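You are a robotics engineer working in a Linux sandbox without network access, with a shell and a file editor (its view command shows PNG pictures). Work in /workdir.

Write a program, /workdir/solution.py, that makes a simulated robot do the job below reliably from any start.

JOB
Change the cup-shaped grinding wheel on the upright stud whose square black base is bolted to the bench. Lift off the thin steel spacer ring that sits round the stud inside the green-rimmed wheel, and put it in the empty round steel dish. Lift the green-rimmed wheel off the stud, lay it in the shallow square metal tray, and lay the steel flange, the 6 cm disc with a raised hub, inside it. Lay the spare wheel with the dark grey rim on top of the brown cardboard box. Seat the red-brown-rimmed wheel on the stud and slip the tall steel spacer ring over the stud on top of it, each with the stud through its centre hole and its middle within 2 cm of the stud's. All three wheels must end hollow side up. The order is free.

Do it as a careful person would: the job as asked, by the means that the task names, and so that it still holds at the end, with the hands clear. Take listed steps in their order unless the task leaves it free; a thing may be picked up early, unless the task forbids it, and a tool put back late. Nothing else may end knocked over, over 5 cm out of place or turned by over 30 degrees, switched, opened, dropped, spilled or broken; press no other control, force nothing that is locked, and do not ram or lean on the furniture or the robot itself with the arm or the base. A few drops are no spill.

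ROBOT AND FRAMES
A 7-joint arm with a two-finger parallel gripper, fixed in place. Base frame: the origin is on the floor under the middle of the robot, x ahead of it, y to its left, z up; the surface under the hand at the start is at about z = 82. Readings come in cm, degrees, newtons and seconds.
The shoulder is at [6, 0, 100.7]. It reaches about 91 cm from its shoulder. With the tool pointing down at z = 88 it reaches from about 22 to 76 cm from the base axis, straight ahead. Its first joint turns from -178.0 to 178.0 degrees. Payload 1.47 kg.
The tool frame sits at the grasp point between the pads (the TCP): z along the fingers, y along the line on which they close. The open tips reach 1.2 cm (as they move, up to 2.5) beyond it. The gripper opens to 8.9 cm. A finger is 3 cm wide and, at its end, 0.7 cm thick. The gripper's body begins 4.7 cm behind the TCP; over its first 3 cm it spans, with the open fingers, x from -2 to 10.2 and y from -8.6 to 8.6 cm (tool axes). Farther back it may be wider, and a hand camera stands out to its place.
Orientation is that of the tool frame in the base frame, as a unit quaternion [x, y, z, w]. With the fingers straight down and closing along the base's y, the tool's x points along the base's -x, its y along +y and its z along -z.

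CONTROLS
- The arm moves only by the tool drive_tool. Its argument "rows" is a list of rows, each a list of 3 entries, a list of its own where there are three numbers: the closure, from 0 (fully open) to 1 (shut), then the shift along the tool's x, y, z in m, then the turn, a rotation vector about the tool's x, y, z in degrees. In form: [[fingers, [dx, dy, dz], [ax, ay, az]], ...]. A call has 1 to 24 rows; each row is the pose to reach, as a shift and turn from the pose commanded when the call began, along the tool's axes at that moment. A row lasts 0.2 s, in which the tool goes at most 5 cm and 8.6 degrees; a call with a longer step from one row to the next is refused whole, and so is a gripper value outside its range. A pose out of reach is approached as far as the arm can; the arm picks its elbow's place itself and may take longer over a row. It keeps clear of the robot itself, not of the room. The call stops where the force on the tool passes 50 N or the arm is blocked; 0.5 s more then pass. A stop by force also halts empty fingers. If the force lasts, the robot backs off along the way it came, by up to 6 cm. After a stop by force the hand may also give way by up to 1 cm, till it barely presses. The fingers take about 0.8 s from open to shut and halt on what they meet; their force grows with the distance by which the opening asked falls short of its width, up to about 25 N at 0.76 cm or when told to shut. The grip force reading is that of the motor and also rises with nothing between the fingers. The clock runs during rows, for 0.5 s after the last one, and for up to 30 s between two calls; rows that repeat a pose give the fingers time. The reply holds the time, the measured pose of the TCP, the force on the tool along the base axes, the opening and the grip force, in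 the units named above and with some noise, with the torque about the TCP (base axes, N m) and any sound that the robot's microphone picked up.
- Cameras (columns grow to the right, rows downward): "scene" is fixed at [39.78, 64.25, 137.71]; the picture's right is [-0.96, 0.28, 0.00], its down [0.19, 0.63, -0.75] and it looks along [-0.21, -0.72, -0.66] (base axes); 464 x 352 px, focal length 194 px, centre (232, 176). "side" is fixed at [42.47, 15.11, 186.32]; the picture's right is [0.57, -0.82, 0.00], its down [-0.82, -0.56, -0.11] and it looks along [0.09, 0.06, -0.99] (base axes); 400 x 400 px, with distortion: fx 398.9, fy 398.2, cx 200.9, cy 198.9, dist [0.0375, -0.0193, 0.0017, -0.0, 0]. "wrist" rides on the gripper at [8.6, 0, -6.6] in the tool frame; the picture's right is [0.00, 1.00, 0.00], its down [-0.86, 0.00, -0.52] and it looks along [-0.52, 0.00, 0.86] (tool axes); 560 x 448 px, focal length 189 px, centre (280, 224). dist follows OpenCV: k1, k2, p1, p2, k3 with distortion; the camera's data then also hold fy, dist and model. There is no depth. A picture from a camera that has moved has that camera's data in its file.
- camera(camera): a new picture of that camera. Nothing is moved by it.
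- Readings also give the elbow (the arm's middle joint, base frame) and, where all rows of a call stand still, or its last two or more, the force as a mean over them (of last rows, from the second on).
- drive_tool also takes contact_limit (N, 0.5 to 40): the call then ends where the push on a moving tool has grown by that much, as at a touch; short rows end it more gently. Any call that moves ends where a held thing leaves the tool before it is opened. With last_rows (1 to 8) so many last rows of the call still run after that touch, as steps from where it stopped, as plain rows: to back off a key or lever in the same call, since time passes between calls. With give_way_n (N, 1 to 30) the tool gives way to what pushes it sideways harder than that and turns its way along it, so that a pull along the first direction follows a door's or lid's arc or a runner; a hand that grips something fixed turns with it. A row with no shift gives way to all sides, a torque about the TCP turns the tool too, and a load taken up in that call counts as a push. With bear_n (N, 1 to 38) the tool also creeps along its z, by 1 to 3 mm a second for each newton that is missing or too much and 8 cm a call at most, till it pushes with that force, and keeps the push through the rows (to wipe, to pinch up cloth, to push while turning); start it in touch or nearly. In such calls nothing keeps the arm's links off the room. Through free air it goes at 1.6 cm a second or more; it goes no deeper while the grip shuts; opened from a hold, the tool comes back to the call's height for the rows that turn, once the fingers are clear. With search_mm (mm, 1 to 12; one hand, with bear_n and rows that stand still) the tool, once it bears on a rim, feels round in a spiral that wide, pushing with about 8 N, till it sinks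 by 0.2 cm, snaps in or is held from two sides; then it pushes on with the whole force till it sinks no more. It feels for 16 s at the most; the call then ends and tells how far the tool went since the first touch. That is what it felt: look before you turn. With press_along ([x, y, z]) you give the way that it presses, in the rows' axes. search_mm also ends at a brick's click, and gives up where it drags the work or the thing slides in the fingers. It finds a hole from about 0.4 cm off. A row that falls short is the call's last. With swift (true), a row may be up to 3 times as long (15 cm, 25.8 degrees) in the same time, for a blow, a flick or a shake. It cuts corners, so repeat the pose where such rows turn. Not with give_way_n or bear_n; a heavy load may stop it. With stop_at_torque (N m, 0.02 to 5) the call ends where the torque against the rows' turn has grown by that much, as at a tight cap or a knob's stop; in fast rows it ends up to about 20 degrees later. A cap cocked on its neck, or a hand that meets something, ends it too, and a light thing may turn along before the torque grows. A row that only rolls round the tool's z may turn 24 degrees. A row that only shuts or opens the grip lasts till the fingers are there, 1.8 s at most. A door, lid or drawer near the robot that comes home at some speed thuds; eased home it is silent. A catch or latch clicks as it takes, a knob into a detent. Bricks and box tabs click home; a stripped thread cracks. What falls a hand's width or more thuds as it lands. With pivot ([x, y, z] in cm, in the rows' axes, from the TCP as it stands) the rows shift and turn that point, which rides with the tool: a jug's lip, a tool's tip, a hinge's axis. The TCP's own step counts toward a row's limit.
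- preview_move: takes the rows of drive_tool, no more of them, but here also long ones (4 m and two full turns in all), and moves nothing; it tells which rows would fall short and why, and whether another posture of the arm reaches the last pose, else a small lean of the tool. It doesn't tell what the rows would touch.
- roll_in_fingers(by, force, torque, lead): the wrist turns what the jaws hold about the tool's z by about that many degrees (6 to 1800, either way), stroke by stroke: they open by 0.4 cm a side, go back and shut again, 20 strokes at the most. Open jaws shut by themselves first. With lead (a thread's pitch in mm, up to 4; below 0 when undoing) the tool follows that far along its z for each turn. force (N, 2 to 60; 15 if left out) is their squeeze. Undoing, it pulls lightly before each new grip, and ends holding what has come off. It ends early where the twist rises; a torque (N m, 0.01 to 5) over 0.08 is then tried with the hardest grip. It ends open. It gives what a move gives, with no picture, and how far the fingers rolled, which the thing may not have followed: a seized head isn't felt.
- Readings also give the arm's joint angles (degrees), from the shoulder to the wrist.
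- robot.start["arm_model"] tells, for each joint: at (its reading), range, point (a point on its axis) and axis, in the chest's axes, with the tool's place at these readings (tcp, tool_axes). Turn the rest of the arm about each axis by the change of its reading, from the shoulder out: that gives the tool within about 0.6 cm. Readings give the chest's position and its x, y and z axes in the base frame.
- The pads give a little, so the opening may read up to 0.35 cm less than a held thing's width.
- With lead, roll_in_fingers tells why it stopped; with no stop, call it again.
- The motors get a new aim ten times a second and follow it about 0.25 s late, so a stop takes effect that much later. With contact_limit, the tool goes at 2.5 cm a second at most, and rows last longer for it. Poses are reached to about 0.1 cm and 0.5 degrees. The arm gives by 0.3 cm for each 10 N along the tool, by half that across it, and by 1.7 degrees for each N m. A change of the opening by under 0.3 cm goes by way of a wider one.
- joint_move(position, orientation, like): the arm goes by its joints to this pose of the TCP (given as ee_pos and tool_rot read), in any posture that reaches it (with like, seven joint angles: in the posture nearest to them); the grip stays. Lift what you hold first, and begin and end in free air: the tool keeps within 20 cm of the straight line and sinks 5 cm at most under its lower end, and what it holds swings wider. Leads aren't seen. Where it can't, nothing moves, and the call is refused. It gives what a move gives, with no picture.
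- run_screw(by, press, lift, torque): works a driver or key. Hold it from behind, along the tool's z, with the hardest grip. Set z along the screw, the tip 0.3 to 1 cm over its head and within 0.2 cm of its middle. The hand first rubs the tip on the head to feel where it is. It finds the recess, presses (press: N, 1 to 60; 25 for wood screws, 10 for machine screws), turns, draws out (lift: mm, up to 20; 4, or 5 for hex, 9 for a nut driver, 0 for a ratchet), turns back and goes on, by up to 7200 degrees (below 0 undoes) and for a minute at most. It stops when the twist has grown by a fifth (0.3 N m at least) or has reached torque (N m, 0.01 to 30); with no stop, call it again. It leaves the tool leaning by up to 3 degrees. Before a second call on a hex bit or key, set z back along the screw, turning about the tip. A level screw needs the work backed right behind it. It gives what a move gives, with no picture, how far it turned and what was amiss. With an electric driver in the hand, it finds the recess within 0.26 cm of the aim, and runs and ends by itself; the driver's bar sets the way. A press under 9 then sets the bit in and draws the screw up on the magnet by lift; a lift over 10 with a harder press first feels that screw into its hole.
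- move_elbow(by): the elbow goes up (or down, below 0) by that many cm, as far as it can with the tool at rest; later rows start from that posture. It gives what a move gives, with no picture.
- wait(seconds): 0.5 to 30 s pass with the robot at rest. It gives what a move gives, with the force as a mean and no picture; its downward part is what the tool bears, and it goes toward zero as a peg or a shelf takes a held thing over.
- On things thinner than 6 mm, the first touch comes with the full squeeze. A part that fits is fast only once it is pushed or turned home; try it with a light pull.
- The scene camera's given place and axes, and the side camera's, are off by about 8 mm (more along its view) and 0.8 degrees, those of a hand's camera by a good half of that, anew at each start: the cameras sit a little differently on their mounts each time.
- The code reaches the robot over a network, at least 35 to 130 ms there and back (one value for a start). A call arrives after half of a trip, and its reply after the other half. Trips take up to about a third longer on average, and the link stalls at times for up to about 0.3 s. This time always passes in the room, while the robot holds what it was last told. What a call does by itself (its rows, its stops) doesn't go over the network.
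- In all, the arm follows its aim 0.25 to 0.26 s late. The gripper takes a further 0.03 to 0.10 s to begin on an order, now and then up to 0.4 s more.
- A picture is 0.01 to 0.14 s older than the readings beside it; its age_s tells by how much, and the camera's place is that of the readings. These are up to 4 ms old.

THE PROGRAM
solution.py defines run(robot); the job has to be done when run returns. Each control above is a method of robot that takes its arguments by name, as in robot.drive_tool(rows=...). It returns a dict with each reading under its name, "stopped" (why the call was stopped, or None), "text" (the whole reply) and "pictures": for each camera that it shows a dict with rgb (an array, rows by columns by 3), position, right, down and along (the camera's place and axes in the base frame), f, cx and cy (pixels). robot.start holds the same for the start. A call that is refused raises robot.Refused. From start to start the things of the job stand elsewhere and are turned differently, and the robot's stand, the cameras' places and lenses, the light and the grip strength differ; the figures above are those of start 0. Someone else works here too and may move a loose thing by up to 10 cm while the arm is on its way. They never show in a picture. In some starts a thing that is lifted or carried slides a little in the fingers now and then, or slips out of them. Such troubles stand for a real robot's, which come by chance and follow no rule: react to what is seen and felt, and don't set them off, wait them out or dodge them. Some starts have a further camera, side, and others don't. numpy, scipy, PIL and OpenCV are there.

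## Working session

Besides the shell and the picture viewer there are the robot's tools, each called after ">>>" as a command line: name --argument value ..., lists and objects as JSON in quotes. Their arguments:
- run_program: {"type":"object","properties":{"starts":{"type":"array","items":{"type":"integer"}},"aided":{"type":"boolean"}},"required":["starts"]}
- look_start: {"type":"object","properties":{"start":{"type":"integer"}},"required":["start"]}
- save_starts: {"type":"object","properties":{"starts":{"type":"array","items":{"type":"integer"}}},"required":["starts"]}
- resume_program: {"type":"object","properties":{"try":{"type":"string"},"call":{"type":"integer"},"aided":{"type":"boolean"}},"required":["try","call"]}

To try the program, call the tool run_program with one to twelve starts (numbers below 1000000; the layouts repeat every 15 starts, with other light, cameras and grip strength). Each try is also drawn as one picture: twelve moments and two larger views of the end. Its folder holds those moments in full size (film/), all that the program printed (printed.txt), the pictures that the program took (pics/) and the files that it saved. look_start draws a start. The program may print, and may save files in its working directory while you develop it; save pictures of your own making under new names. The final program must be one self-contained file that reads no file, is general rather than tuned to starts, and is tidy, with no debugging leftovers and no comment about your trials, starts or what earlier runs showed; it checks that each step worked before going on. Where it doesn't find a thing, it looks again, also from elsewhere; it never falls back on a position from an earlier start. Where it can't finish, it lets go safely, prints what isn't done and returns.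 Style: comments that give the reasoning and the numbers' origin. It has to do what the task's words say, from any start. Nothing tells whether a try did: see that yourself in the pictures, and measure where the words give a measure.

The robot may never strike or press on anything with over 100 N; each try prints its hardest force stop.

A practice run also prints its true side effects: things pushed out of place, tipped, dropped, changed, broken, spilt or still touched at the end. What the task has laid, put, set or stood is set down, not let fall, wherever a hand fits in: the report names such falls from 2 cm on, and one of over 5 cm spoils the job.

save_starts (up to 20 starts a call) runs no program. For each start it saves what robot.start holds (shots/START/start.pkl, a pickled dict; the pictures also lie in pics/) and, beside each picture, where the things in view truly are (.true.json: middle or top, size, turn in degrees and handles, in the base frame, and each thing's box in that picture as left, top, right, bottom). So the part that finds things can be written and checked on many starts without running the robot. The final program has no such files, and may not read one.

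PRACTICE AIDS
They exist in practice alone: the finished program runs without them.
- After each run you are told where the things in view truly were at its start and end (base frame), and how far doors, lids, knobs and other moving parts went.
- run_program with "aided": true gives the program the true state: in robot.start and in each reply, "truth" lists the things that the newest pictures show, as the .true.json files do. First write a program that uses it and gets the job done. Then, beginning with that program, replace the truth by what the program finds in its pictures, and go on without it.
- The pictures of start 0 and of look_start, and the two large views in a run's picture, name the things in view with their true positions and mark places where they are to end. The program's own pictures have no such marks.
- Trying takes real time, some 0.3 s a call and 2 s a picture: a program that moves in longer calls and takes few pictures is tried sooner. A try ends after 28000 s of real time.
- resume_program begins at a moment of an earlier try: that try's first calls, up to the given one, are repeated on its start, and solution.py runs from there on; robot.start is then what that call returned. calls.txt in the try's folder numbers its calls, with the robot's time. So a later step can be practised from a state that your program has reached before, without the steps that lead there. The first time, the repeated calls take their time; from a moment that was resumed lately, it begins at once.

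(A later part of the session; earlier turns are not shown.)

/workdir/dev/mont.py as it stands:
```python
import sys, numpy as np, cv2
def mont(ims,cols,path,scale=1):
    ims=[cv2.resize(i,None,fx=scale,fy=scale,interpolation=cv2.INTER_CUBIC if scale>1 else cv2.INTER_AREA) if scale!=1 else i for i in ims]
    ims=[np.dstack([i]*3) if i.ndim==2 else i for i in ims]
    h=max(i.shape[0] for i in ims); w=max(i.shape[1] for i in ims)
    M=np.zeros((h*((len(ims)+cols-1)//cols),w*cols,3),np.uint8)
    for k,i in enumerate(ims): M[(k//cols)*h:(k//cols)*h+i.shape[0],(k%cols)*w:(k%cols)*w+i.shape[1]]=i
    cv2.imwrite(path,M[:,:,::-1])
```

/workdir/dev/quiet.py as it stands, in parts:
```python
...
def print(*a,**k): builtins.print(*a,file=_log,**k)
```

View /workdir/v/a.png

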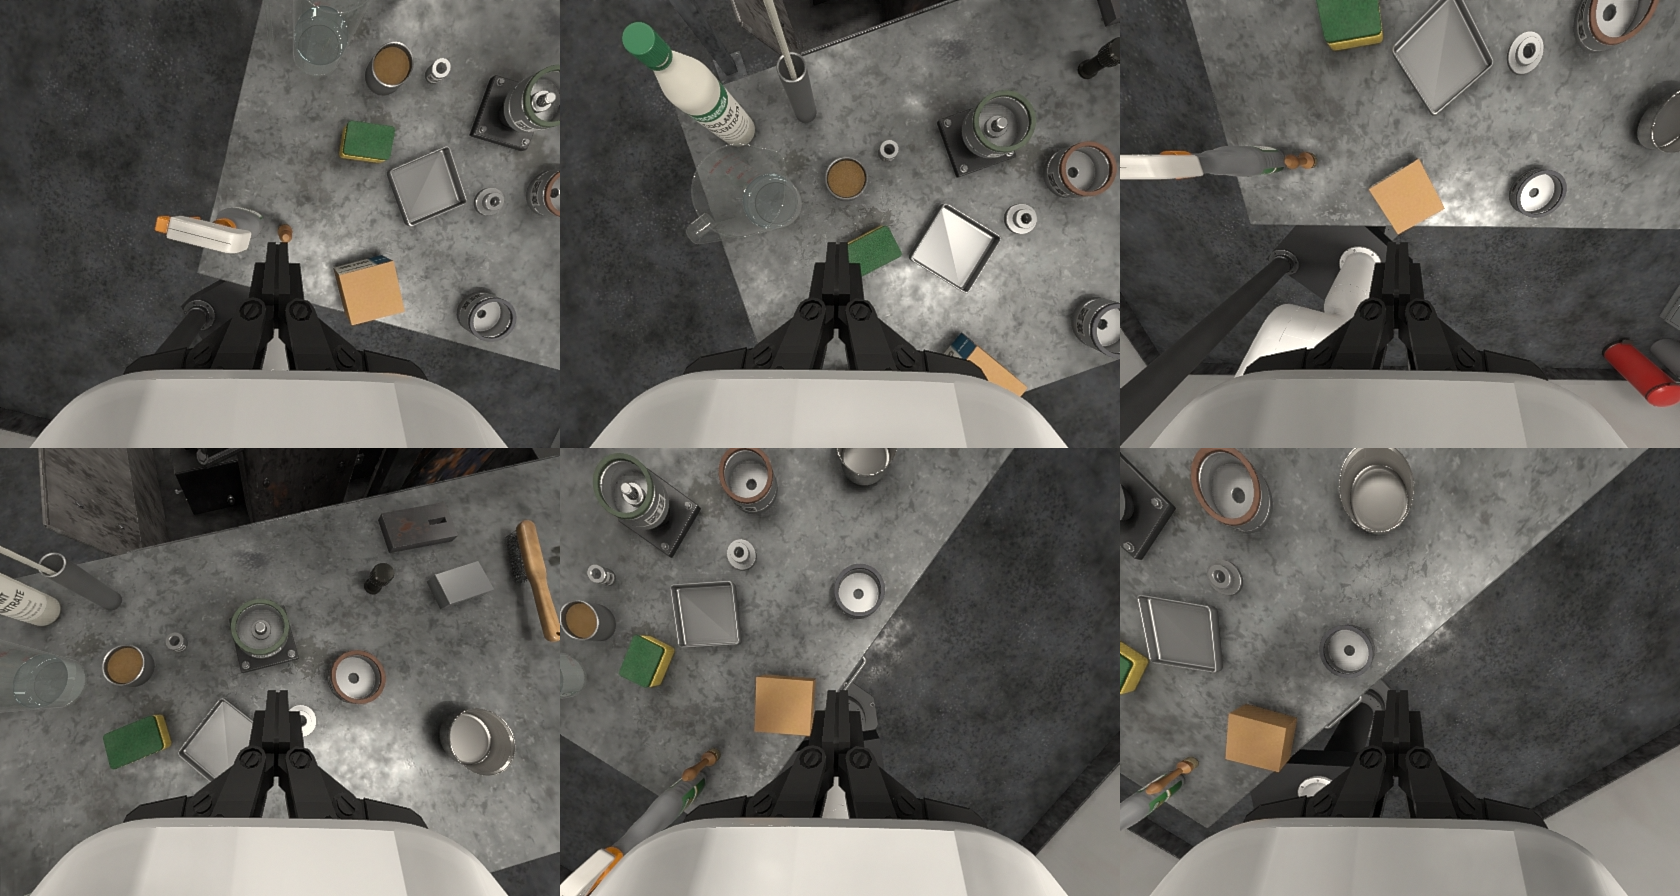

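>>> run_program --starts '[2,4,6,7,8,9,10,11,12,13,14]' --aided true

```text
start 2: the program ran to its end; ended at 230 s after 216 calls; force stops 0; side effects: none; picture: runs/007_start2/film.png
truly, at the start (base frame, cm): spacer ring middle [71.0, 25.0, 87.3], turned -90.0 degrees; steel parts dish middle [43.2, 14.6, 84.1], turned 93.0 degrees; cup wheel middle [71.0, 25.0, 87.6], turned -90.0 degrees; weighing tray middle [55.0, 41.6, 82.9], turned -90.0 degrees; wheel flange middle [53.3, 26.6, 82.8], turned 113.0 degrees; cup wheel middle [24.9, 21.0, 83.6], turned -19.0 degrees; wheel box middle [30.0, 50.5, 84.2], turned 36.0 degrees; cup wheel middle [63.9, -1.3, 83.6], turned -92.0 degrees; mounting stud seat top [71.0, 25.0, 86.0], turned -90.0 degrees; spacer ring middle [68.7, 36.8, 83.0], turned 98.0 degrees
truly, at the end (base frame, cm): spacer ring middle [43.1, 14.6, 83.8], turned -89.0 degrees; steel parts dish middle [43.2, 14.6, 84.1], turned 93.0 degrees; cup wheel middle [55.1, 41.8, 84.0], turned -74.0 degrees; weighing tray middle [55.0, 41.6, 82.9], turned -90.0 degrees; wheel flange middle [55.3, 41.4, 84.1], turned 122.0 degrees; cup wheel middle [29.9, 50.5, 88.1], turned -1.0 degrees; wheel box middle [30.0, 50.5, 84.2], turned 36.0 degrees; cup wheel middle [71.0, 25.0, 87.6], turned -72.0 degrees; mounting stud seat top [71.0, 25.0, 86.0], turned -90.0 degrees; spacer ring middle [71.0, 25.0, 87.9], turned 91.0 degrees; knurled flange nut middle [73.0, 1.6, 84.4], turned -90.0 degrees; left bench drawer middle [37.3, 31.0, 70.9], slid to 0.0 (shut 0.0, open 36.0)
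truly, parts that move: degreaser bottle trigger turns from 0 (shut) to 20 (open) degrees: -0 at the start, -0 to -0 on the way, -0 at the end; left bench drawer slides from 0 (shut) to 360 (open) mm: 0 at the start, 0 to 0 on the way, 0 at the end; near grinder main switch turns from 0 (shut) to 90 (open) degrees: 0 at the start, 0 to 0 on the way, 0 at the end; near grinder start button slides from 0 (shut) to 4 (open) mm: -0 at the start, -0 to -0 on the way, -0 at the end

start 4: the program ran to its end; ended at 287 s after 247 calls; force stops 0; side effects: none; picture: runs/007_start4/film.png
truly, at the start (base frame, cm): spacer ring middle [71.0, 25.0, 87.3], turned -90.0 degrees; steel parts dish middle [42.2, -14.2, 84.1], turned -57.0 degrees; cup wheel middle [71.0, 25.0, 87.6], turned -90.0 degrees; weighing tray middle [57.0, 35.7, 82.9], turned -9.0 degrees; wheel flange middle [43.8, 23.3, 82.8], turned 130.0 degrees; cup wheel middle [24.7, 21.3, 83.6], turned -105.0 degrees; wheel box middle [32.0, 45.3, 84.2], turned -86.0 degrees; cup wheel middle [60.9, 14.0, 83.6], turned 168.0 degrees; mounting stud seat top [71.0, 25.0, 86.0], turned -90.0 degrees; spacer ring middle [47.4, 2.8, 83.0], turned 147.0 degrees; setting block middle [64.4, -18.0, 83.2], turned -86.0 degrees; knurled flange nut middle [69.4, -1.0, 84.4], turned -90.0 degrees
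truly, at the end (base frame, cm): spacer ring middle [42.2, -14.2, 83.8], turned -132.0 degrees; steel parts dish middle [42.2, -14.2, 84.1], turned -57.0 degrees; cup wheel middle [57.0, 35.9, 84.0], turned -78.0 degrees; weighing tray middle [57.0, 35.7, 82.9], turned -9.0 degrees; wheel flange middle [43.2, 23.2, 82.8], turned 139.0 degrees; cup wheel middle [32.0, 45.5, 88.1], turned -94.0 degrees; wheel box middle [32.0, 45.3, 84.2], turned -86.0 degrees; cup wheel middle [71.0, 25.0, 87.6], turned 179.0 degrees; mounting stud seat top [71.0, 25.0, 86.0], turned -90.0 degrees; spacer ring middle [71.0, 24.9, 87.9], turned 156.0 degrees; knurled flange nut middle [69.4, -1.0, 84.4], turned -90.0 degrees; left bench drawer middle [37.3, 31.0, 70.9], slid to 0.0 (shut 0.0, open 36.0)
truly, parts that move: left bench drawer slides from 0 (shut) to 360 (open) mm: 0 at the start, 0 to 0 on the way, 0 at the end; near grinder main switch turns from 0 (shut) to 90 (open) degrees: 0 at the start, 0 to 0 on the way, 0 at the end; near grinder lamp switch turns from 0 (shut) to 60 (open) degrees: 0 at the start, 0 to 0 on the way, 0 at the end

start 6: the program ran to its end; ended at 260 s after 221 calls; force stops 0; side effects: none; picture: runs/007_start6/film.png
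truly, at the start (base frame, cm): spacer ring middle [71.0, 25.0, 87.3], turned -90.0 degrees; steel parts dish middle [34.0, -13.9, 84.1], turned -22.0 degrees; cup wheel middle [71.0, 25.0, 87.6], turned -90.0 degrees; weighing tray middle [50.9, 39.0, 82.9], turned -90.0 degrees; wheel flange middle [46.0, 14.0, 82.8], turned -100.0 degrees; cup wheel middle [31.1, 26.1, 83.6], turned 180.0 degrees; wheel box middle [27.8, 42.7, 84.2], turned 3.0 degrees; cup wheel middle [57.2, 20.1, 83.6], turned -96.0 degrees; mounting stud seat top [71.0, 25.0, 86.0], turned -90.0 degrees; spacer ring middle [61.0, 30.8, 83.0], turned 76.0 degrees; sponge middle [49.4, 52.0, 83.6]; felt dauber middle [35.0, 63.0, 86.2], turned -90.0 degrees; degreaser bottle trigger middle [35.0, 75.9, 100.0], turned to -0.0 degrees (shut 0.0, open 20.0); degreaser bottle middle [35.0, 72.8, 93.2], turned -90.0 degrees
truly, at the end (base frame, cm): spacer ring middle [34.0, -13.9, 83.8], turned -133.0 degrees; steel parts dish middle [34.0, -13.9, 84.1], turned -22.0 degrees; cup wheel middle [51.0, 39.2, 84.0], turned -72.0 degrees; weighing tray middle [50.9, 39.0, 82.9], turned -90.0 degrees; wheel flange middle [51.1, 38.7, 84.1], turned -79.0 degrees; cup wheel middle [28.0, 42.6, 88.1], turned -162.0 degrees; wheel box middle [27.8, 42.7, 84.2], turned 3.0 degrees; cup wheel middle [71.0, 25.0, 87.6], turned -97.0 degrees; mounting stud seat top [71.0, 25.0, 86.0], turned -90.0 degrees; spacer ring middle [71.0, 25.0, 87.9], turned 5.0 degrees; knurled flange nut middle [68.9, -1.0, 84.4], turned -90.0 degrees
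truly, parts that move: degreaser bottle trigger turns from 0 (shut) to 20 (open) degrees: -0 at the start, -0 to -0 on the way, -0 at the end; left bench drawer slides from 0 (shut) to 360 (open) mm: 0 at the start, 0 to 0 on the way, 0 at the end; near grinder main switch turns from 0 (shut) to 90 (open) degrees: 0 at the start, 0 to 0 on the way, 0 at the end; near grinder start button slides from 0 (shut) to 4 (open) mm: -0 at the start, -0 to -0 on the way, -0 at the end; near grinder stop button slides from 0 (shut) to 4 (open) mm: -0 at the start, -0 to -0 on the way, -0 at the end

start 7: the program ran to its end; ended at 319 s after 246 calls; force stops 1, the hardest at 50 N; side effects: none; picture: runs/007_start7/film.png
truly, at the start (base frame, cm): spacer ring middle [71.0, 25.0, 87.3], turned -90.0 degrees; steel parts dish middle [32.7, -6.7, 84.1], turned 47.0 degrees; cup wheel middle [71.0, 25.0, 87.6], turned -90.0 degrees; weighing tray middle [49.6, 31.9, 82.9], turned -60.0 degrees; wheel flange middle [22.9, 35.8, 82.8], turned -164.0 degrees; cup wheel middle [29.9, 9.2, 83.6], turned 23.0 degrees; wheel box middle [31.6, 47.6, 84.2], turned 84.0 degrees; cup wheel middle [51.6, -0.9, 83.6], turned -8.0 degrees; mounting stud seat top [71.0, 25.0, 86.0], turned -90.0 degrees; spacer ring middle [68.4, 33.2, 83.0], turned 125.0 degrees; setting block middle [61.2, -18.0, 83.2], turned -86.0 degrees; wire brush middle [58.2, -32.0, 84.0], turned -15.0 degrees; bolt middle [43.7, -42.5, 82.9], turned -95.0 degrees; knurled flange nut middle [66.2, -1.0, 84.4], turned -90.0 degrees; bolt middle [46.9, -43.3, 82.9], turned -87.0 degrees; bolt middle [50.1, -44.1, 82.9], turned -79.0 degrees
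truly, at the end (base frame, cm): spacer ring middle [32.7, -6.8, 83.8], turned -124.0 degrees; steel parts dish middle [32.7, -6.7, 84.1], turned 47.0 degrees; cup wheel middle [49.7, 32.1, 84.0], turned -77.0 degrees; weighing tray middle [49.6, 31.9, 82.9], turned -60.0 degrees; wheel flange middle [49.7, 31.7, 84.1], turned 168.0 degrees; cup wheel middle [31.5, 47.6, 88.1], turned 64.0 degrees; wheel box middle [31.6, 47.6, 84.2], turned 84.0 degrees; cup wheel middle [72.6, 18.0, 85.6], turned 85.0 degrees; mounting stud seat top [71.0, 25.0, 86.0], turned -90.0 degrees; spacer ring middle [71.0, 25.0, 87.0], turned 90.0 degrees; knurled flange nut middle [66.2, -1.0, 84.4], turned -90.0 degrees; left bench drawer middle [37.3, 31.0, 70.9], slid to 0.0 (shut 0.0, open 36.0)
truly, parts that move: left bench drawer slides from 0 (shut) to 360 (open) mm: 0 at the start, 0 to 0 on the way, 0 at the end; near grinder main switch turns from 0 (shut) to 90 (open) degrees: 0 at the start, 0 to 0 on the way, 0 at the end; near grinder start button slides from 0 (shut) to 4 (open) mm: -0 at the start, -0 to -0 on the way, -0 at the end; near grinder stop button slides from 0 (shut) to 4 (open) mm: -0 at the start, -0 to -0 on the way, -0 at the end

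start 8: the program ran to its end; ended at 234 s after 216 calls; force stops 0; side effects: none; picture: runs/007_start8/film.png
truly, at the start (base frame, cm): spacer ring middle [71.0, 25.0, 87.3], turned -90.0 degrees; steel parts dish middle [27.7, -1.6, 84.1], turned 170.0 degrees; cup wheel middle [71.0, 25.0, 87.6], turned -90.0 degrees; weighing tray middle [53.3, 29.8, 82.9], turned 66.0 degrees; wheel flange middle [52.8, 9.2, 82.8], turned 110.0 degrees; cup wheel middle [24.1, 14.3, 83.6], turned 86.0 degrees; wheel box middle [35.3, 31.4, 84.2], turned 48.0 degrees; cup wheel middle [51.2, -2.3, 83.6], turned -174.0 degrees; mounting stud seat top [71.0, 25.0, 86.0], turned -90.0 degrees; spacer ring middle [49.7, 17.2, 83.0], turned 94.0 degrees
truly, at the end (base frame, cm): spacer ring middle [27.7, -1.7, 83.8], turned -113.0 degrees; steel parts dish middle [27.7, -1.6, 84.1], turned 170.0 degrees; cup wheel middle [53.3, 30.1, 84.0], turned -79.0 degrees; weighing tray middle [53.3, 29.8, 82.9], turned 66.0 degrees; wheel flange middle [53.4, 29.8, 84.1], turned 131.0 degrees; cup wheel middle [35.2, 31.5, 88.1], turned 95.0 degrees; wheel box middle [35.3, 31.4, 84.2], turned 48.0 degrees; cup wheel middle [71.0, 25.0, 87.6], turned -153.0 degrees; mounting stud seat top [71.0, 25.0, 86.0], turned -90.0 degrees; spacer ring middle [71.0, 25.0, 87.9], turned 94.0 degrees; knurled flange nut middle [70.7, -1.0, 84.4], turned -90.0 degrees; left bench drawer middle [37.3, 31.0, 70.9], slid to 0.0 (shut 0.0, open 36.0)
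truly, parts that move: left bench drawer slides from 0 (shut) to 360 (open) mm: 0 at the start, 0 to 0 on the way, 0 at the end; near grinder main switch turns from 0 (shut) to 90 (open) degrees: 0 at the start, 0 to 0 on the way, 0 at the end; near grinder lamp switch turns from 0 (shut) to 60 (open) degrees: 0 at the start, 0 to 0 on the way, 0 at the end

start 9: the program ran to its end; ended at 263 s after 232 calls; force stops 0; side effects: none; picture: runs/007_start9/film.png
truly, at the start (base frame, cm): spacer ring middle [76.0, 0.0, 87.3], turned -90.0 degrees; steel parts dish middle [43.9, -26.0, 84.1], turned 103.0 degrees; cup wheel middle [76.0, 0.0, 87.6], turned -90.0 degrees; weighing tray middle [68.3, 13.7, 82.9], turned 4.0 degrees; wheel flange middle [61.3, -3.1, 82.8], turned 1.0 degrees; cup wheel middle [46.9, 1.7, 83.6], turned 145.0 degrees; wheel box middle [40.4, 18.6, 84.2], turned -17.0 degrees; cup wheel middle [64.9, -31.2, 83.6], turned 105.0 degrees; mounting stud seat top [76.0, 0.0, 86.0], turned -90.0 degrees; spacer ring middle [84.7, 13.4, 83.0], turned -126.0 degrees; felt dauber middle [40.0, 38.0, 86.2], turned -90.0 degrees; degreaser bottle trigger middle [40.0, 50.9, 100.0], turned to -0.0 degrees (shut 0.0, open 20.0); degreaser bottle middle [40.0, 47.8, 93.2], turned -90.0 degrees; sponge middle [64.5, 27.0, 83.6]
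truly, at the end (base frame, cm): spacer ring middle [43.9, -26.0, 83.8], turned -124.0 degrees; steel parts dish middle [43.9, -26.0, 84.1], turned 103.0 degrees; cup wheel middle [68.4, 13.7, 84.0], turned -80.0 degrees; weighing tray middle [68.3, 13.7, 82.9], turned 4.0 degrees; wheel flange middle [68.5, 13.2, 84.1], turned 15.0 degrees; cup wheel middle [40.4, 18.5, 88.1], turned 172.0 degrees; wheel box middle [40.4, 18.6, 84.2], turned -17.0 degrees; cup wheel middle [76.0, 0.0, 87.6], turned 119.0 degrees; mounting stud seat top [76.0, 0.0, 86.0], turned -90.0 degrees; spacer ring middle [76.0, 0.0, 87.9], turned -135.0 degrees; felt dauber middle [40.0, 38.0, 86.2], turned -90.0 degrees; sponge middle [64.5, 27.0, 83.6]; degreaser bottle trigger middle [40.0, 50.9, 100.0], turned to -0.0 degrees (shut 0.0, open 20.0); degreaser bottle middle [40.0, 47.8, 93.2], turned -90.0 degrees; left bench drawer middle [42.3, 6.0, 70.9], slid to 0.0 (shut 0.0, open 36.0)
truly, parts that move: degreaser bottle trigger turns from 0 (shut) to 20 (open) degrees: -0 at the start, -0 to -0 on the way, -0 at the end; near grinder main switch turns from 0 (shut) to 90 (open) degrees: 0 at the start, 0 to 0 on the way, 0 at the end; left bench drawer slides from 0 (shut) to 360 (open) mm: 0 at the start, 0 to 0 on the way, 0 at the end; near grinder stop button slides from 0 (shut) to 4 (open) mm: -0 at the start, -0 to -0 on the way, -0 at the end; near grinder lamp switch turns from 0 (shut) to 60 (open) degrees: 0 at the start, 0 to 0 on the way, 0 at the end

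start 10: the program ran to its end; ended at 257 s after 240 calls; force stops 0; side effects: none; picture: runs/007_start10/film.png
truly, at the start (base frame, cm): spacer ring middle [71.0, 25.0, 87.3], turned -90.0 degrees; steel parts dish middle [45.0, -0.8, 84.1], turned 180.0 degrees; cup wheel middle [71.0, 25.0, 87.6], turned -90.0 degrees; weighing tray middle [58.8, 39.0, 82.9], turned -90.0 degrees; wheel flange middle [26.2, 20.8, 82.8], turned 106.0 degrees; cup wheel middle [25.7, 41.6, 83.6], turned 21.0 degrees; wheel box middle [43.5, 49.9, 84.2], turned -24.0 degrees; cup wheel middle [60.0, -10.1, 83.6], turned 15.0 degrees; mounting stud seat top [71.0, 25.0, 86.0], turned -90.0 degrees; spacer ring middle [47.1, 29.8, 83.0], turned -98.0 degrees
truly, at the end (base frame, cm): spacer ring middle [45.1, -0.8, 83.8], turned -111.0 degrees; steel parts dish middle [45.0, -0.8, 84.1], turned 180.0 degrees; cup wheel middle [58.8, 39.2, 84.0], turned -76.0 degrees; weighing tray middle [58.8, 39.0, 82.9], turned -90.0 degrees; wheel flange middle [58.9, 39.0, 84.1], turned 99.0 degrees; cup wheel middle [43.4, 50.1, 88.1], turned 9.0 degrees; wheel box middle [43.5, 49.9, 84.2], turned -24.0 degrees; cup wheel middle [71.0, 25.0, 87.6], turned 47.0 degrees; mounting stud seat top [71.0, 25.0, 86.0], turned -90.0 degrees; spacer ring middle [71.0, 25.0, 87.9], turned -114.0 degrees; knurled flange nut middle [76.8, -1.0, 84.4], turned -90.0 degrees; left bench drawer middle [37.3, 31.0, 70.9], slid to 0.0 (shut 0.0, open 36.0)
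truly, parts that move: left bench drawer slides from 0 (shut) to 360 (open) mm: 0 at the start, 0 to 0 on the way, 0 at the end; near grinder main switch turns from 0 (shut) to 90 (open) degrees: 0 at the start, 0 to 0 on the way, 0 at the end; near grinder start button slides from 0 (shut) to 4 (open) mm: -0 at the start, -0 to -0 on the way, -0 at the end; near grinder stop button slides from 0 (shut) to 4 (open) mm: -0 at the start, -0 to -0 on the way, -0 at the end; near grinder lamp switch turns from 0 (shut) to 60 (open) degrees: 0 at the start, 0 to 0 on the way, 0 at the end

start 11: the program ran to its end; ended at 307 s after 280 calls; force stops 1, the hardest at 63 N; side effects: none; picture: runs/007_start11/film.png
truly, at the start (base frame, cm): spacer ring middle [71.0, 25.0, 87.3], turned -90.0 degrees; steel parts dish middle [52.0, -8.5, 84.1], turned 168.0 degrees; cup wheel middle [71.0, 25.0, 87.6], turned -90.0 degrees; weighing tray middle [51.0, 32.0, 82.9], turned 174.0 degrees; wheel flange middle [42.1, 11.5, 82.8], turned -150.0 degrees; cup wheel middle [26.3, 16.9, 83.6], turned -81.0 degrees; wheel box middle [27.4, 36.5, 84.2], turned 82.0 degrees; cup wheel middle [61.2, 10.6, 83.6], turned 25.0 degrees; mounting stud seat top [71.0, 25.0, 86.0], turned -90.0 degrees; spacer ring middle [76.5, 15.3, 83.0], turned -87.0 degrees; felt dauber middle [35.0, 63.0, 86.2], turned -90.0 degrees; sponge middle [53.5, 47.2, 83.6]
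truly, at the end (base frame, cm): spacer ring middle [52.1, -8.4, 83.8], turned -118.0 degrees; steel parts dish middle [52.0, -8.5, 84.1], turned 168.0 degrees; cup wheel middle [50.9, 31.8, 84.0], turned -76.0 degrees; weighing tray middle [51.0, 32.0, 82.9], turned 174.0 degrees; wheel flange middle [51.0, 32.0, 84.1], turned -130.0 degrees; cup wheel middle [27.4, 36.5, 88.1], turned -61.0 degrees; wheel box middle [27.4, 36.5, 84.2], turned 82.0 degrees; cup wheel middle [71.0, 25.0, 87.6], turned 49.0 degrees; mounting stud seat top [71.0, 25.0, 86.0], turned -90.0 degrees; spacer ring middle [71.0, 25.0, 87.9], turned -16.0 degrees; sponge middle [53.5, 47.2, 83.6]; knurled flange nut middle [73.0, -5.8, 84.4], turned -90.0 degrees
truly, parts that move: left bench drawer slides from 0 (shut) to 360 (open) mm: 0 at the start, 0 to 0 on the way, 0 at the end; near grinder main switch turns from 0 (shut) to 90 (open) degrees: 0 at the start, 0 to 0 on the way, 0 at the end; near grinder start button slides from 0 (shut) to 4 (open) mm: -0 at the start, -0 to -0 on the way, -0 at the end; near grinder stop button slides from 0 (shut) to 4 (open) mm: -0 at the start, -0 to -0 on the way, -0 at the end; near grinder lamp switch turns from 0 (shut) to 60 (open) degrees: 0 at the start, 0 to 0 on the way, 0 at the end

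start 12: the program ran to its end; ended at 289 s after 244 calls; force stops 0; side effects: none; picture: runs/007_start12/film.png
truly, at the start (base frame, cm): spacer ring middle [71.0, 25.0, 87.3], turned -90.0 degrees; steel parts dish middle [28.2, 14.5, 84.1], turned 170.0 degrees; cup wheel middle [71.0, 25.0, 87.6], turned -90.0 degrees; weighing tray middle [62.1, 37.7, 82.9], turned 2.0 degrees; wheel flange middle [50.5, 21.6, 82.8], turned -162.0 degrees; cup wheel middle [24.2, 27.2, 83.6], turned -177.0 degrees; wheel box middle [31.1, 46.3, 84.2], turned -118.0 degrees; cup wheel middle [42.6, -4.1, 83.6], turned -95.0 degrees; mounting stud seat top [71.0, 25.0, 86.0], turned -90.0 degrees; spacer ring middle [59.4, 20.6, 83.0], turned 21.0 degrees; setting block middle [63.1, -18.0, 83.2], turned -86.0 degrees; wire brush middle [60.1, -32.0, 84.0], turned -15.0 degrees; knurled flange nut middle [68.1, -1.0, 84.4], turned -90.0 degrees; bolt middle [45.6, -42.5, 82.9], turned -95.0 degrees; bolt middle [48.8, -43.3, 82.9], turned -87.0 degrees; bolt middle [52.0, -44.1, 82.9], turned -79.0 degrees
truly, at the end (base frame, cm): spacer ring middle [28.1, 14.6, 83.8], turned -78.0 degrees; steel parts dish middle [28.2, 14.5, 84.1], turned 170.0 degrees; cup wheel middle [62.1, 38.0, 84.0], turned -78.0 degrees; weighing tray middle [62.1, 37.7, 82.9], turned 2.0 degrees; wheel flange middle [62.1, 37.8, 84.1], turned -154.0 degrees; cup wheel middle [30.9, 46.3, 88.1], turned -174.0 degrees; wheel box middle [31.1, 46.3, 84.2], turned -118.0 degrees; cup wheel middle [71.0, 25.0, 87.6], turned -71.0 degrees; mounting stud seat top [71.0, 25.0, 86.0], turned -90.0 degrees; spacer ring middle [71.0, 25.0, 87.9], turned 21.0 degrees; knurled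 flange nut middle [68.1, -1.0, 84.4], turned -90.0 degrees; left bench drawer middle [37.3, 31.0, 70.9], slid to 0.0 (shut 0.0, open 36.0)
truly, parts that move: left bench drawer slides from 0 (shut) to 360 (open) mm: 0 at the start, 0 to 0 on the way, 0 at the end; near grinder main switch turns from 0 (shut) to 90 (open) degrees: 0 at the start, 0 to 0 on the way, 0 at the end; near grinder start button slides from 0 (shut) to 4 (open) mm: -0 at the start, -0 to -0 on the way, -0 at the end; near grinder stop button slides from 0 (shut) to 4 (open) mm: -0 at the start, -0 to -0 on the way, -0 at the end

start 13: the program ran to its end; ended at 243 s after 208 calls; force stops 0; side effects: none; picture: runs/007_start13/film.png
truly, at the start (base frame, cm): spacer ring middle [71.0, 25.0, 87.3], turned -90.0 degrees; steel parts dish middle [30.0, -6.1, 84.1], turned -19.0 degrees; cup wheel middle [71.0, 25.0, 87.6], turned -90.0 degrees; weighing tray middle [51.5, 36.6, 82.9], turned -77.0 degrees; wheel flange middle [57.8, 18.9, 82.8], turned -174.0 degrees; cup wheel middle [29.5, 10.9, 83.6], turned -48.0 degrees; wheel box middle [27.8, 48.5, 84.2], turned 24.0 degrees; cup wheel middle [52.4, -3.6, 83.6], turned -121.0 degrees; mounting stud seat top [71.0, 25.0, 86.0], turned -90.0 degrees; spacer ring middle [47.2, 9.0, 83.0], turned -49.0 degrees; knurled flange nut middle [65.6, -1.0, 84.4], turned -90.0 degrees; setting block middle [60.6, -18.0, 83.2], turned -86.0 degrees
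truly, at the end (base frame, cm): spacer ring middle [30.1, -6.1, 83.8], turned -125.0 degrees; steel parts dish middle [30.0, -6.1, 84.1], turned -19.0 degrees; cup wheel middle [51.6, 36.4, 84.0], turned -73.0 degrees; weighing tray middle [51.5, 36.6, 82.9], turned -77.0 degrees; wheel flange middle [51.5, 36.7, 84.1], turned -155.0 degrees; cup wheel middle [27.7, 48.6, 88.1], turned -8.0 degrees; wheel box middle [27.8, 48.5, 84.2], turned 24.0 degrees; cup wheel middle [71.0, 25.0, 87.6], turned -95.0 degrees; mounting stud seat top [71.0, 25.0, 86.0], turned -90.0 degrees; spacer ring middle [71.0, 25.0, 87.9], turned -40.0 degrees; knurled flange nut middle [65.6, -1.0, 84.4], turned -90.0 degrees; left bench drawer middle [37.3, 31.0, 70.9], slid to 0.0 (shut 0.0, open 36.0)
truly, parts that move: degreaser bottle trigger turns from 0 (shut) to 20 (open) degrees: -0 at the start, -0 to -0 on the way, -0 at the end; near grinder main switch turns from 0 (shut) to 90 (open) degrees: 0 at the start, 0 to 0 on the way, 0 at the end; near grinder lamp switch turns from 0 (shut) to 60 (open) degrees: 0 at the start, 0 to 0 on the way, 0 at the end; left bench drawer slides from 0 (shut) to 360 (open) mm: 0 at the start, 0 to 0 on the way, 0 at the end

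start 14: the program ran to its end; ended at 271 s after 225 calls; force stops 0; side effects: none; picture: runs/007_start14/film.png
truly, at the start (base frame, cm): spacer ring middle [71.0, 25.0, 87.3], turned -90.0 degrees; steel parts dish middle [52.0, -13.6, 84.1], turned -16.0 degrees; cup wheel middle [71.0, 25.0, 87.6], turned -90.0 degrees; weighing tray middle [55.0, 34.7, 82.9], turned -90.0 degrees; wheel flange middle [35.6, 3.1, 82.8], turned 4.0 degrees; cup wheel middle [39.9, 20.1, 83.6], turned 34.0 degrees; wheel box middle [33.8, 35.9, 84.2], turned 113.0 degrees; cup wheel middle [47.3, 3.7, 83.6], turned 43.0 degrees; mounting stud seat top [71.0, 25.0, 86.0], turned -90.0 degrees; spacer ring middle [72.1, 4.1, 83.0], turned 120.0 degrees; sponge middle [53.5, 47.7, 83.6]; left bench drawer middle [37.3, 31.0, 70.9], slid to 0.0 (shut 0.0, open 36.0); oil pad tin middle [68.0, 47.7, 83.5], turned -90.0 degrees
truly, at the end (base frame, cm): spacer ring middle [52.0, -13.6, 83.8], turned -127.0 degrees; steel parts dish middle [52.0, -13.6, 84.1], turned -16.0 degrees; cup wheel middle [55.1, 34.9, 84.0], turned -78.0 degrees; weighing tray middle [55.0, 34.7, 82.9], turned -90.0 degrees; wheel flange middle [55.2, 34.5, 84.1], turned 33.0 degrees; cup wheel middle [33.9, 36.0, 88.1], turned 55.0 degrees; wheel box middle [33.8, 35.9, 84.2], turned 113.0 degrees; cup wheel middle [71.0, 25.0, 87.6], turned 64.0 degrees; mounting stud seat top [71.0, 25.0, 86.0], turned -90.0 degrees; spacer ring middle [71.0, 25.0, 87.9], turned 137.0 degrees; knurled flange nut middle [73.0, -5.3, 84.4], turned -90.0 degrees; sponge middle [53.5, 47.7, 83.6]
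truly, parts that move: left bench drawer slides from 0 (shut) to 360 (open) mm: 0 at the start, 0 to 0 on the way, 0 at the end; near grinder main switch turns from 0 (shut) to 90 (open) degrees: 0 at the start, 0 to 0 on the way, 0 at the end; near grinder start button slides from 0 (shut) to 4 (open) mm: -0 at the start, -0 to -0 on the way, -0 at the end; near grinder stop button slides from 0 (shut) to 4 (open) mm: -0 at the start, -0 to -0 on the way, -0 at the end
```

```bash
cd /workdir; cat > dev/ev.py <<'E'
import sys,re
key={'thin':'spacer','tall':'spacer','flange':'wheel ','green':'cup wh','red':'cup wh','grey':'cup wh'}
for f in sys.argv[1:]:
    blocks=open(f).read().split('===== ')[1:]; prev=[]
    for b in blocks:
        name=b.split('\n')[0]; out=[]; bad='LOST' in b or 'MOVED' in b or '50' in ''.join(re.findall(r'stopped in row \d+: the force on the tool pass.*',b))
        for l in b.split('\n'):
            if 'TRUE' in l:
                cur=eval(l.split('TRUE')[1]); ch=[c[1:] for c in cur if c not in prev and c[0]==key[name.split()[0]]]; prev+=cur
                if ch: out.append(str(ch)[2:-2].replace(' ','')); bad|=any(c[1]>6 for c in ch)
            elif 'left the tool' in l and l.startswith('go'): out.append('LEFT'+l.split('row')[1][:3])
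            elif l.startswith('go') and 'None' not in l and 'changed by' not in l: out.append(l[3:110]); bad=True
            elif 'stop height' in l or 'MOVED' in l: out.append(l.strip())
            elif l.startswith('SEARCH'): out.append(l[:33])
        if bad: print(f.split('/')[1],name,' | '.join(out))
E
python3 dev/ev.py runs/007_start*/log.txt
```

```text
007_start10 flange 0 [26.0,20.7,93.4],0 | LEFT 7: | [28.2,21.7,82.8],0
007_start11 flange 0 [42.1,11.6,82.8],0 | LEFT 1: | [41.7,11.7,82.8],0
007_start11 red 0 [61.2,10.5,83.7],0 | LEFT 6: | [61.5,10.8,83.6],0
007_start11 red 1 [66.6,9.5,83.6],0 | [61.36  6.01 82.68] err [1.31 0.64 4.92] [-0.13 -3.48 -0.09] stopped in row 2: the force on the tool passed | [67.6,9.0,83.6],0
007_start11 tall 0 [74.6,14.7,93.7],0 | [71.1,25.0,93.8],0 | [71.0,25.0,90.5],0 | stop height 1.89 | [71.2,25.0,89.8],0 | SEARCH 5.2 [0.06 0.04 1.18] [1.8, | [71.1,25.0,89.2],11 | SEARCH 5.4 [-0.08 -0.09 -0.1 ] [- | [71.0,25.0,87.9],0
007_start12 red 0 [42.7,-4.2,83.7],0 | [42.9,-5.2,83.6],0
007_start4 flange 0 LEFT 4: | [43.5,23.6,82.8],0
007_start4 flange 1 LEFT 1: | [43.2,23.2,82.8],0
007_start4 flange 2 LEFT 2:
007_start7 red 0 [51.7,-0.9,83.7],0 | [51.8,-0.8,93.6],1 | [71.0,25.0,93.5],1 | [71.1,25.2,90.9],1 | stop height 2.85 | [71.1,25.2,90.5],1 | SEARCH 12.7 [0.35 1.02 2.71] [-2. | [71.3,26.0,90.5],1 | SEARCH 16.9 [0.26 0.93 2.67] [1.4 | [71.5,26.1,90.5],1 | SEARCH 16.8 [0.18 1.11 2.68] [-2. | [71.4,26.2,90.5],1 | [71.6,30.1,86.7],47
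007_start7 tall 0 [67.8,36.1,83.0],0 | LEFT 6: | LEFT 3: | [66.8,37.0,83.0],0
007_start7 tall 1 [66.51 36.82 87.76] err [0.01 0.07 0.72] [0.22 0.8  0.19] stopped in row 3: the force on the tool passed it | [66.3,37.4,83.0],0 | [66.1,37.9,83.0],1 | [65.9,37.0,93.0],3 | [70.3,25.4,93.0],4 | [70.3,25.3,89.8],3 | stop height 2.56 | [70.5,25.3,89.8],2 | SEARCH 9.0 [ 0.17 -0.57  1.97] [1 | [70.8,24.9,89.3],17 | SEARCH 6.2 [ 0.67 -0.55  0.3 ] [- | [71.0,25.0,87.9],3 | [71.0,25.0,87.0],0
007_start9 red 0 [64.9,-31.2,83.7],0 | [62.7,-39.9,83.6],0
```

```bash
cd /workdir; cat > dev/blk.py <<'E'
import sys,re
f,name=sys.argv[1:3]; key={'thin':'spacer','tall':'spacer','flange':'wheel ','green':'cup wh','red':'cup wh','grey':'cup wh'}[name.split()[0]]
prev=[]; skip=int(sys.argv[3]) if len(sys.argv)>3 else 0
b=[b for b in open(f).read().split('===== ') if b.startswith(name)][0]
on=False
for l in b.split('\n'):
    if re.search(r' w [0-4]\.\d+ [12]\d',l): on=True
    if 'TRUE' in l:
        cur=eval(l.split('TRUE')[1]); ch=[c[1:] for c in cur if c not in prev and c[0]==key]; prev+=cur
        if ch and on: print('    ',ch)
    elif on and l.startswith('go'): print(re.sub(r'err.*\] (?=None|stop)','',re.sub(r'; the commanded.*? F',' F',l))[:150])
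E
python3 dev/blk.py runs/007_start9/log.txt 'red 0';echo; python3 dev/blk.py runs/007_start12/log.txt 'red 0';echo; python3 dev/blk.py runs/007_start10/log.txt 'flange 0'; for k in 0 1 2; do echo; python3 dev/blk.py runs/007_start4/log.txt "flange $k"; done; grep -c "left the tool" runs/007_start*/log.txt; grep -h -iE "sound|thud|heard" runs/007_start*/log.txt | cut -c1-200 | head -5; python3 -c "
import sys; sys.path.insert(0,'dev')
from mont import *
import pickle
L=pickle.load(open('runs/007_start7/log.pkl','rb'))
S=[l for l in L if l['tag'][1]=='red' and l['tag'][0] in('above','down','searched')][:3]
L=pickle.load(open('runs/007_start4/log.pkl','rb'))
S+=[l for l in L if l['tag'][1]=='flange' and l['tag'][0] in('gripped',)]
mont([l['pic']['rgb'][160:360,170:370] for l in S],6,'v/a.png',1.5)
"
```

```text
go [ 62.74 -35.01  85.96] None F [0.9, -0.3, 0.2] w 1.1 28.1 el 119.12
     [([64.9, -31.2, 83.7], 0)]
go [ 62.74 -35.01  89.44] None F [0.3, 1.0, -2.5] w 1.1 28.5 el 119.96
go [ 62.74 -35.01  96.  ] None F [-0.1, 0.0, 0.1] w 0.0 20.0 el 121.04
     [([62.7, -39.9, 83.6], 0)]
go [ 62.74 -35.01 102.  ] None F [0.5, 0.1, -0.5] w 7.99 0.0 el 121.26

go [41.89 -8.37 86.07] None F [1.9, 0.3, 0.3] w 1.25 27.6 el 130.27
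     [([42.7, -4.2, 83.7], 0)]
go [41.89 -8.37 89.44] None F [0.5, -0.2, -2.7] w 1.25 27.9 el 130.12
go [41.89 -8.37 96.  ] None F [0.1, 0.6, -0.1] w 0.0 21.6 el 129.46
     [([42.9, -5.2, 83.6], 0)]
go [ 41.89  -8.37 102.  ] None F [-0.6, 0.1, 0.0] w 8.87 0.2 el 129.56

go [26.47 21.04 85.39] None F [0.3, 0.2, -0.5] w 3.8 27.6 el 128.82
go [26.47 21.04 88.84] None F [0.9, 0.0, -1.5] w 3.8 27.6 el 127.89
go [26.47 21.04 96.  ] None F [0.1, 0.8, -1.7] w 3.8 28.0 el 126.23
     [([26.0, 20.7, 93.4], 0)]
go [59.16 39.26 96.  ] stopped in row 7: the held thing left the tool F [-1.4, -0.2, 0.8] w 0.0 22.3 el 130.4
     [([28.2, 21.7, 82.8], 0)]
go [ 39.2   28.12 101.91] None F [-0.4, 0.3, -0.4] w 8.26 0.1 el 130.32

go [44.17 23.46 85.3 ] None F [0.7, -0.3, -0.2] w 3.75 27.6 el 129.67
go [44.17 23.46 88.84] stopped in row 4: the held thing left the tool F [0.3, 0.0, 0.2] w 0.02 22.1 el 130.06
go [44.12 23.56 96.  ] None F [-0.4, 0.0, -0.2] w 0.02 22.8 el 130.24
     [([43.5, 23.6, 82.8], 0)]
go [ 44.12  23.56 102.  ] None F [-0.8, -0.8, -0.2] w 8.43 0.0 el 130.59

go [43.79 23.9  85.29] None F [0.2, -0.2, -1.2] w 3.69 27.6 el 129.72
go [43.79 23.9  88.84] None F [-0.6, 0.3, -2.2] w 3.69 28.1 el 130.25
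go [43.79 23.9  96.  ] stopped in row 1: the held thing left the tool F [-0.9, 0.2, 0.2] w 0.02 19.9 el 130.05
     [([43.2, 23.2, 82.8], 0)]
go [43.84 23.85 95.15] None F [0.0, -0.2, 0.8] w 8.88 0.0 el 130.43

go [43.74 23.5  85.53] None F [0.3, 0.2, -0.4] w 3.71 27.8 el 129.97
go [43.74 23.5  88.84] None F [-0.3, -0.2, 0.7] w 0.67 2.8 el 130.1
go [43.74 23.5  96.  ] stopped in row 2: the held thing left the tool F [1.7, 0.0, 2.7] w 0.0 21.6 el 130.21
go [43.78 23.54 95.04] None F [-0.2, -0.8, -0.5] w 8.15 0.0 el 130.3
runs/007_start10/log.txt:2
runs/007_start11/log.txt:2
runs/007_start12/log.txt:0
runs/007_start13/log.txt:0
runs/007_start14/log.txt:0
runs/007_start2/log.txt:0
runs/007_start4/log.txt:3
runs/007_start6/log.txt:0
runs/007_start7/log.txt:2
runs/007_start8/log.txt:0
runs/007_start9/log.txt:0
```

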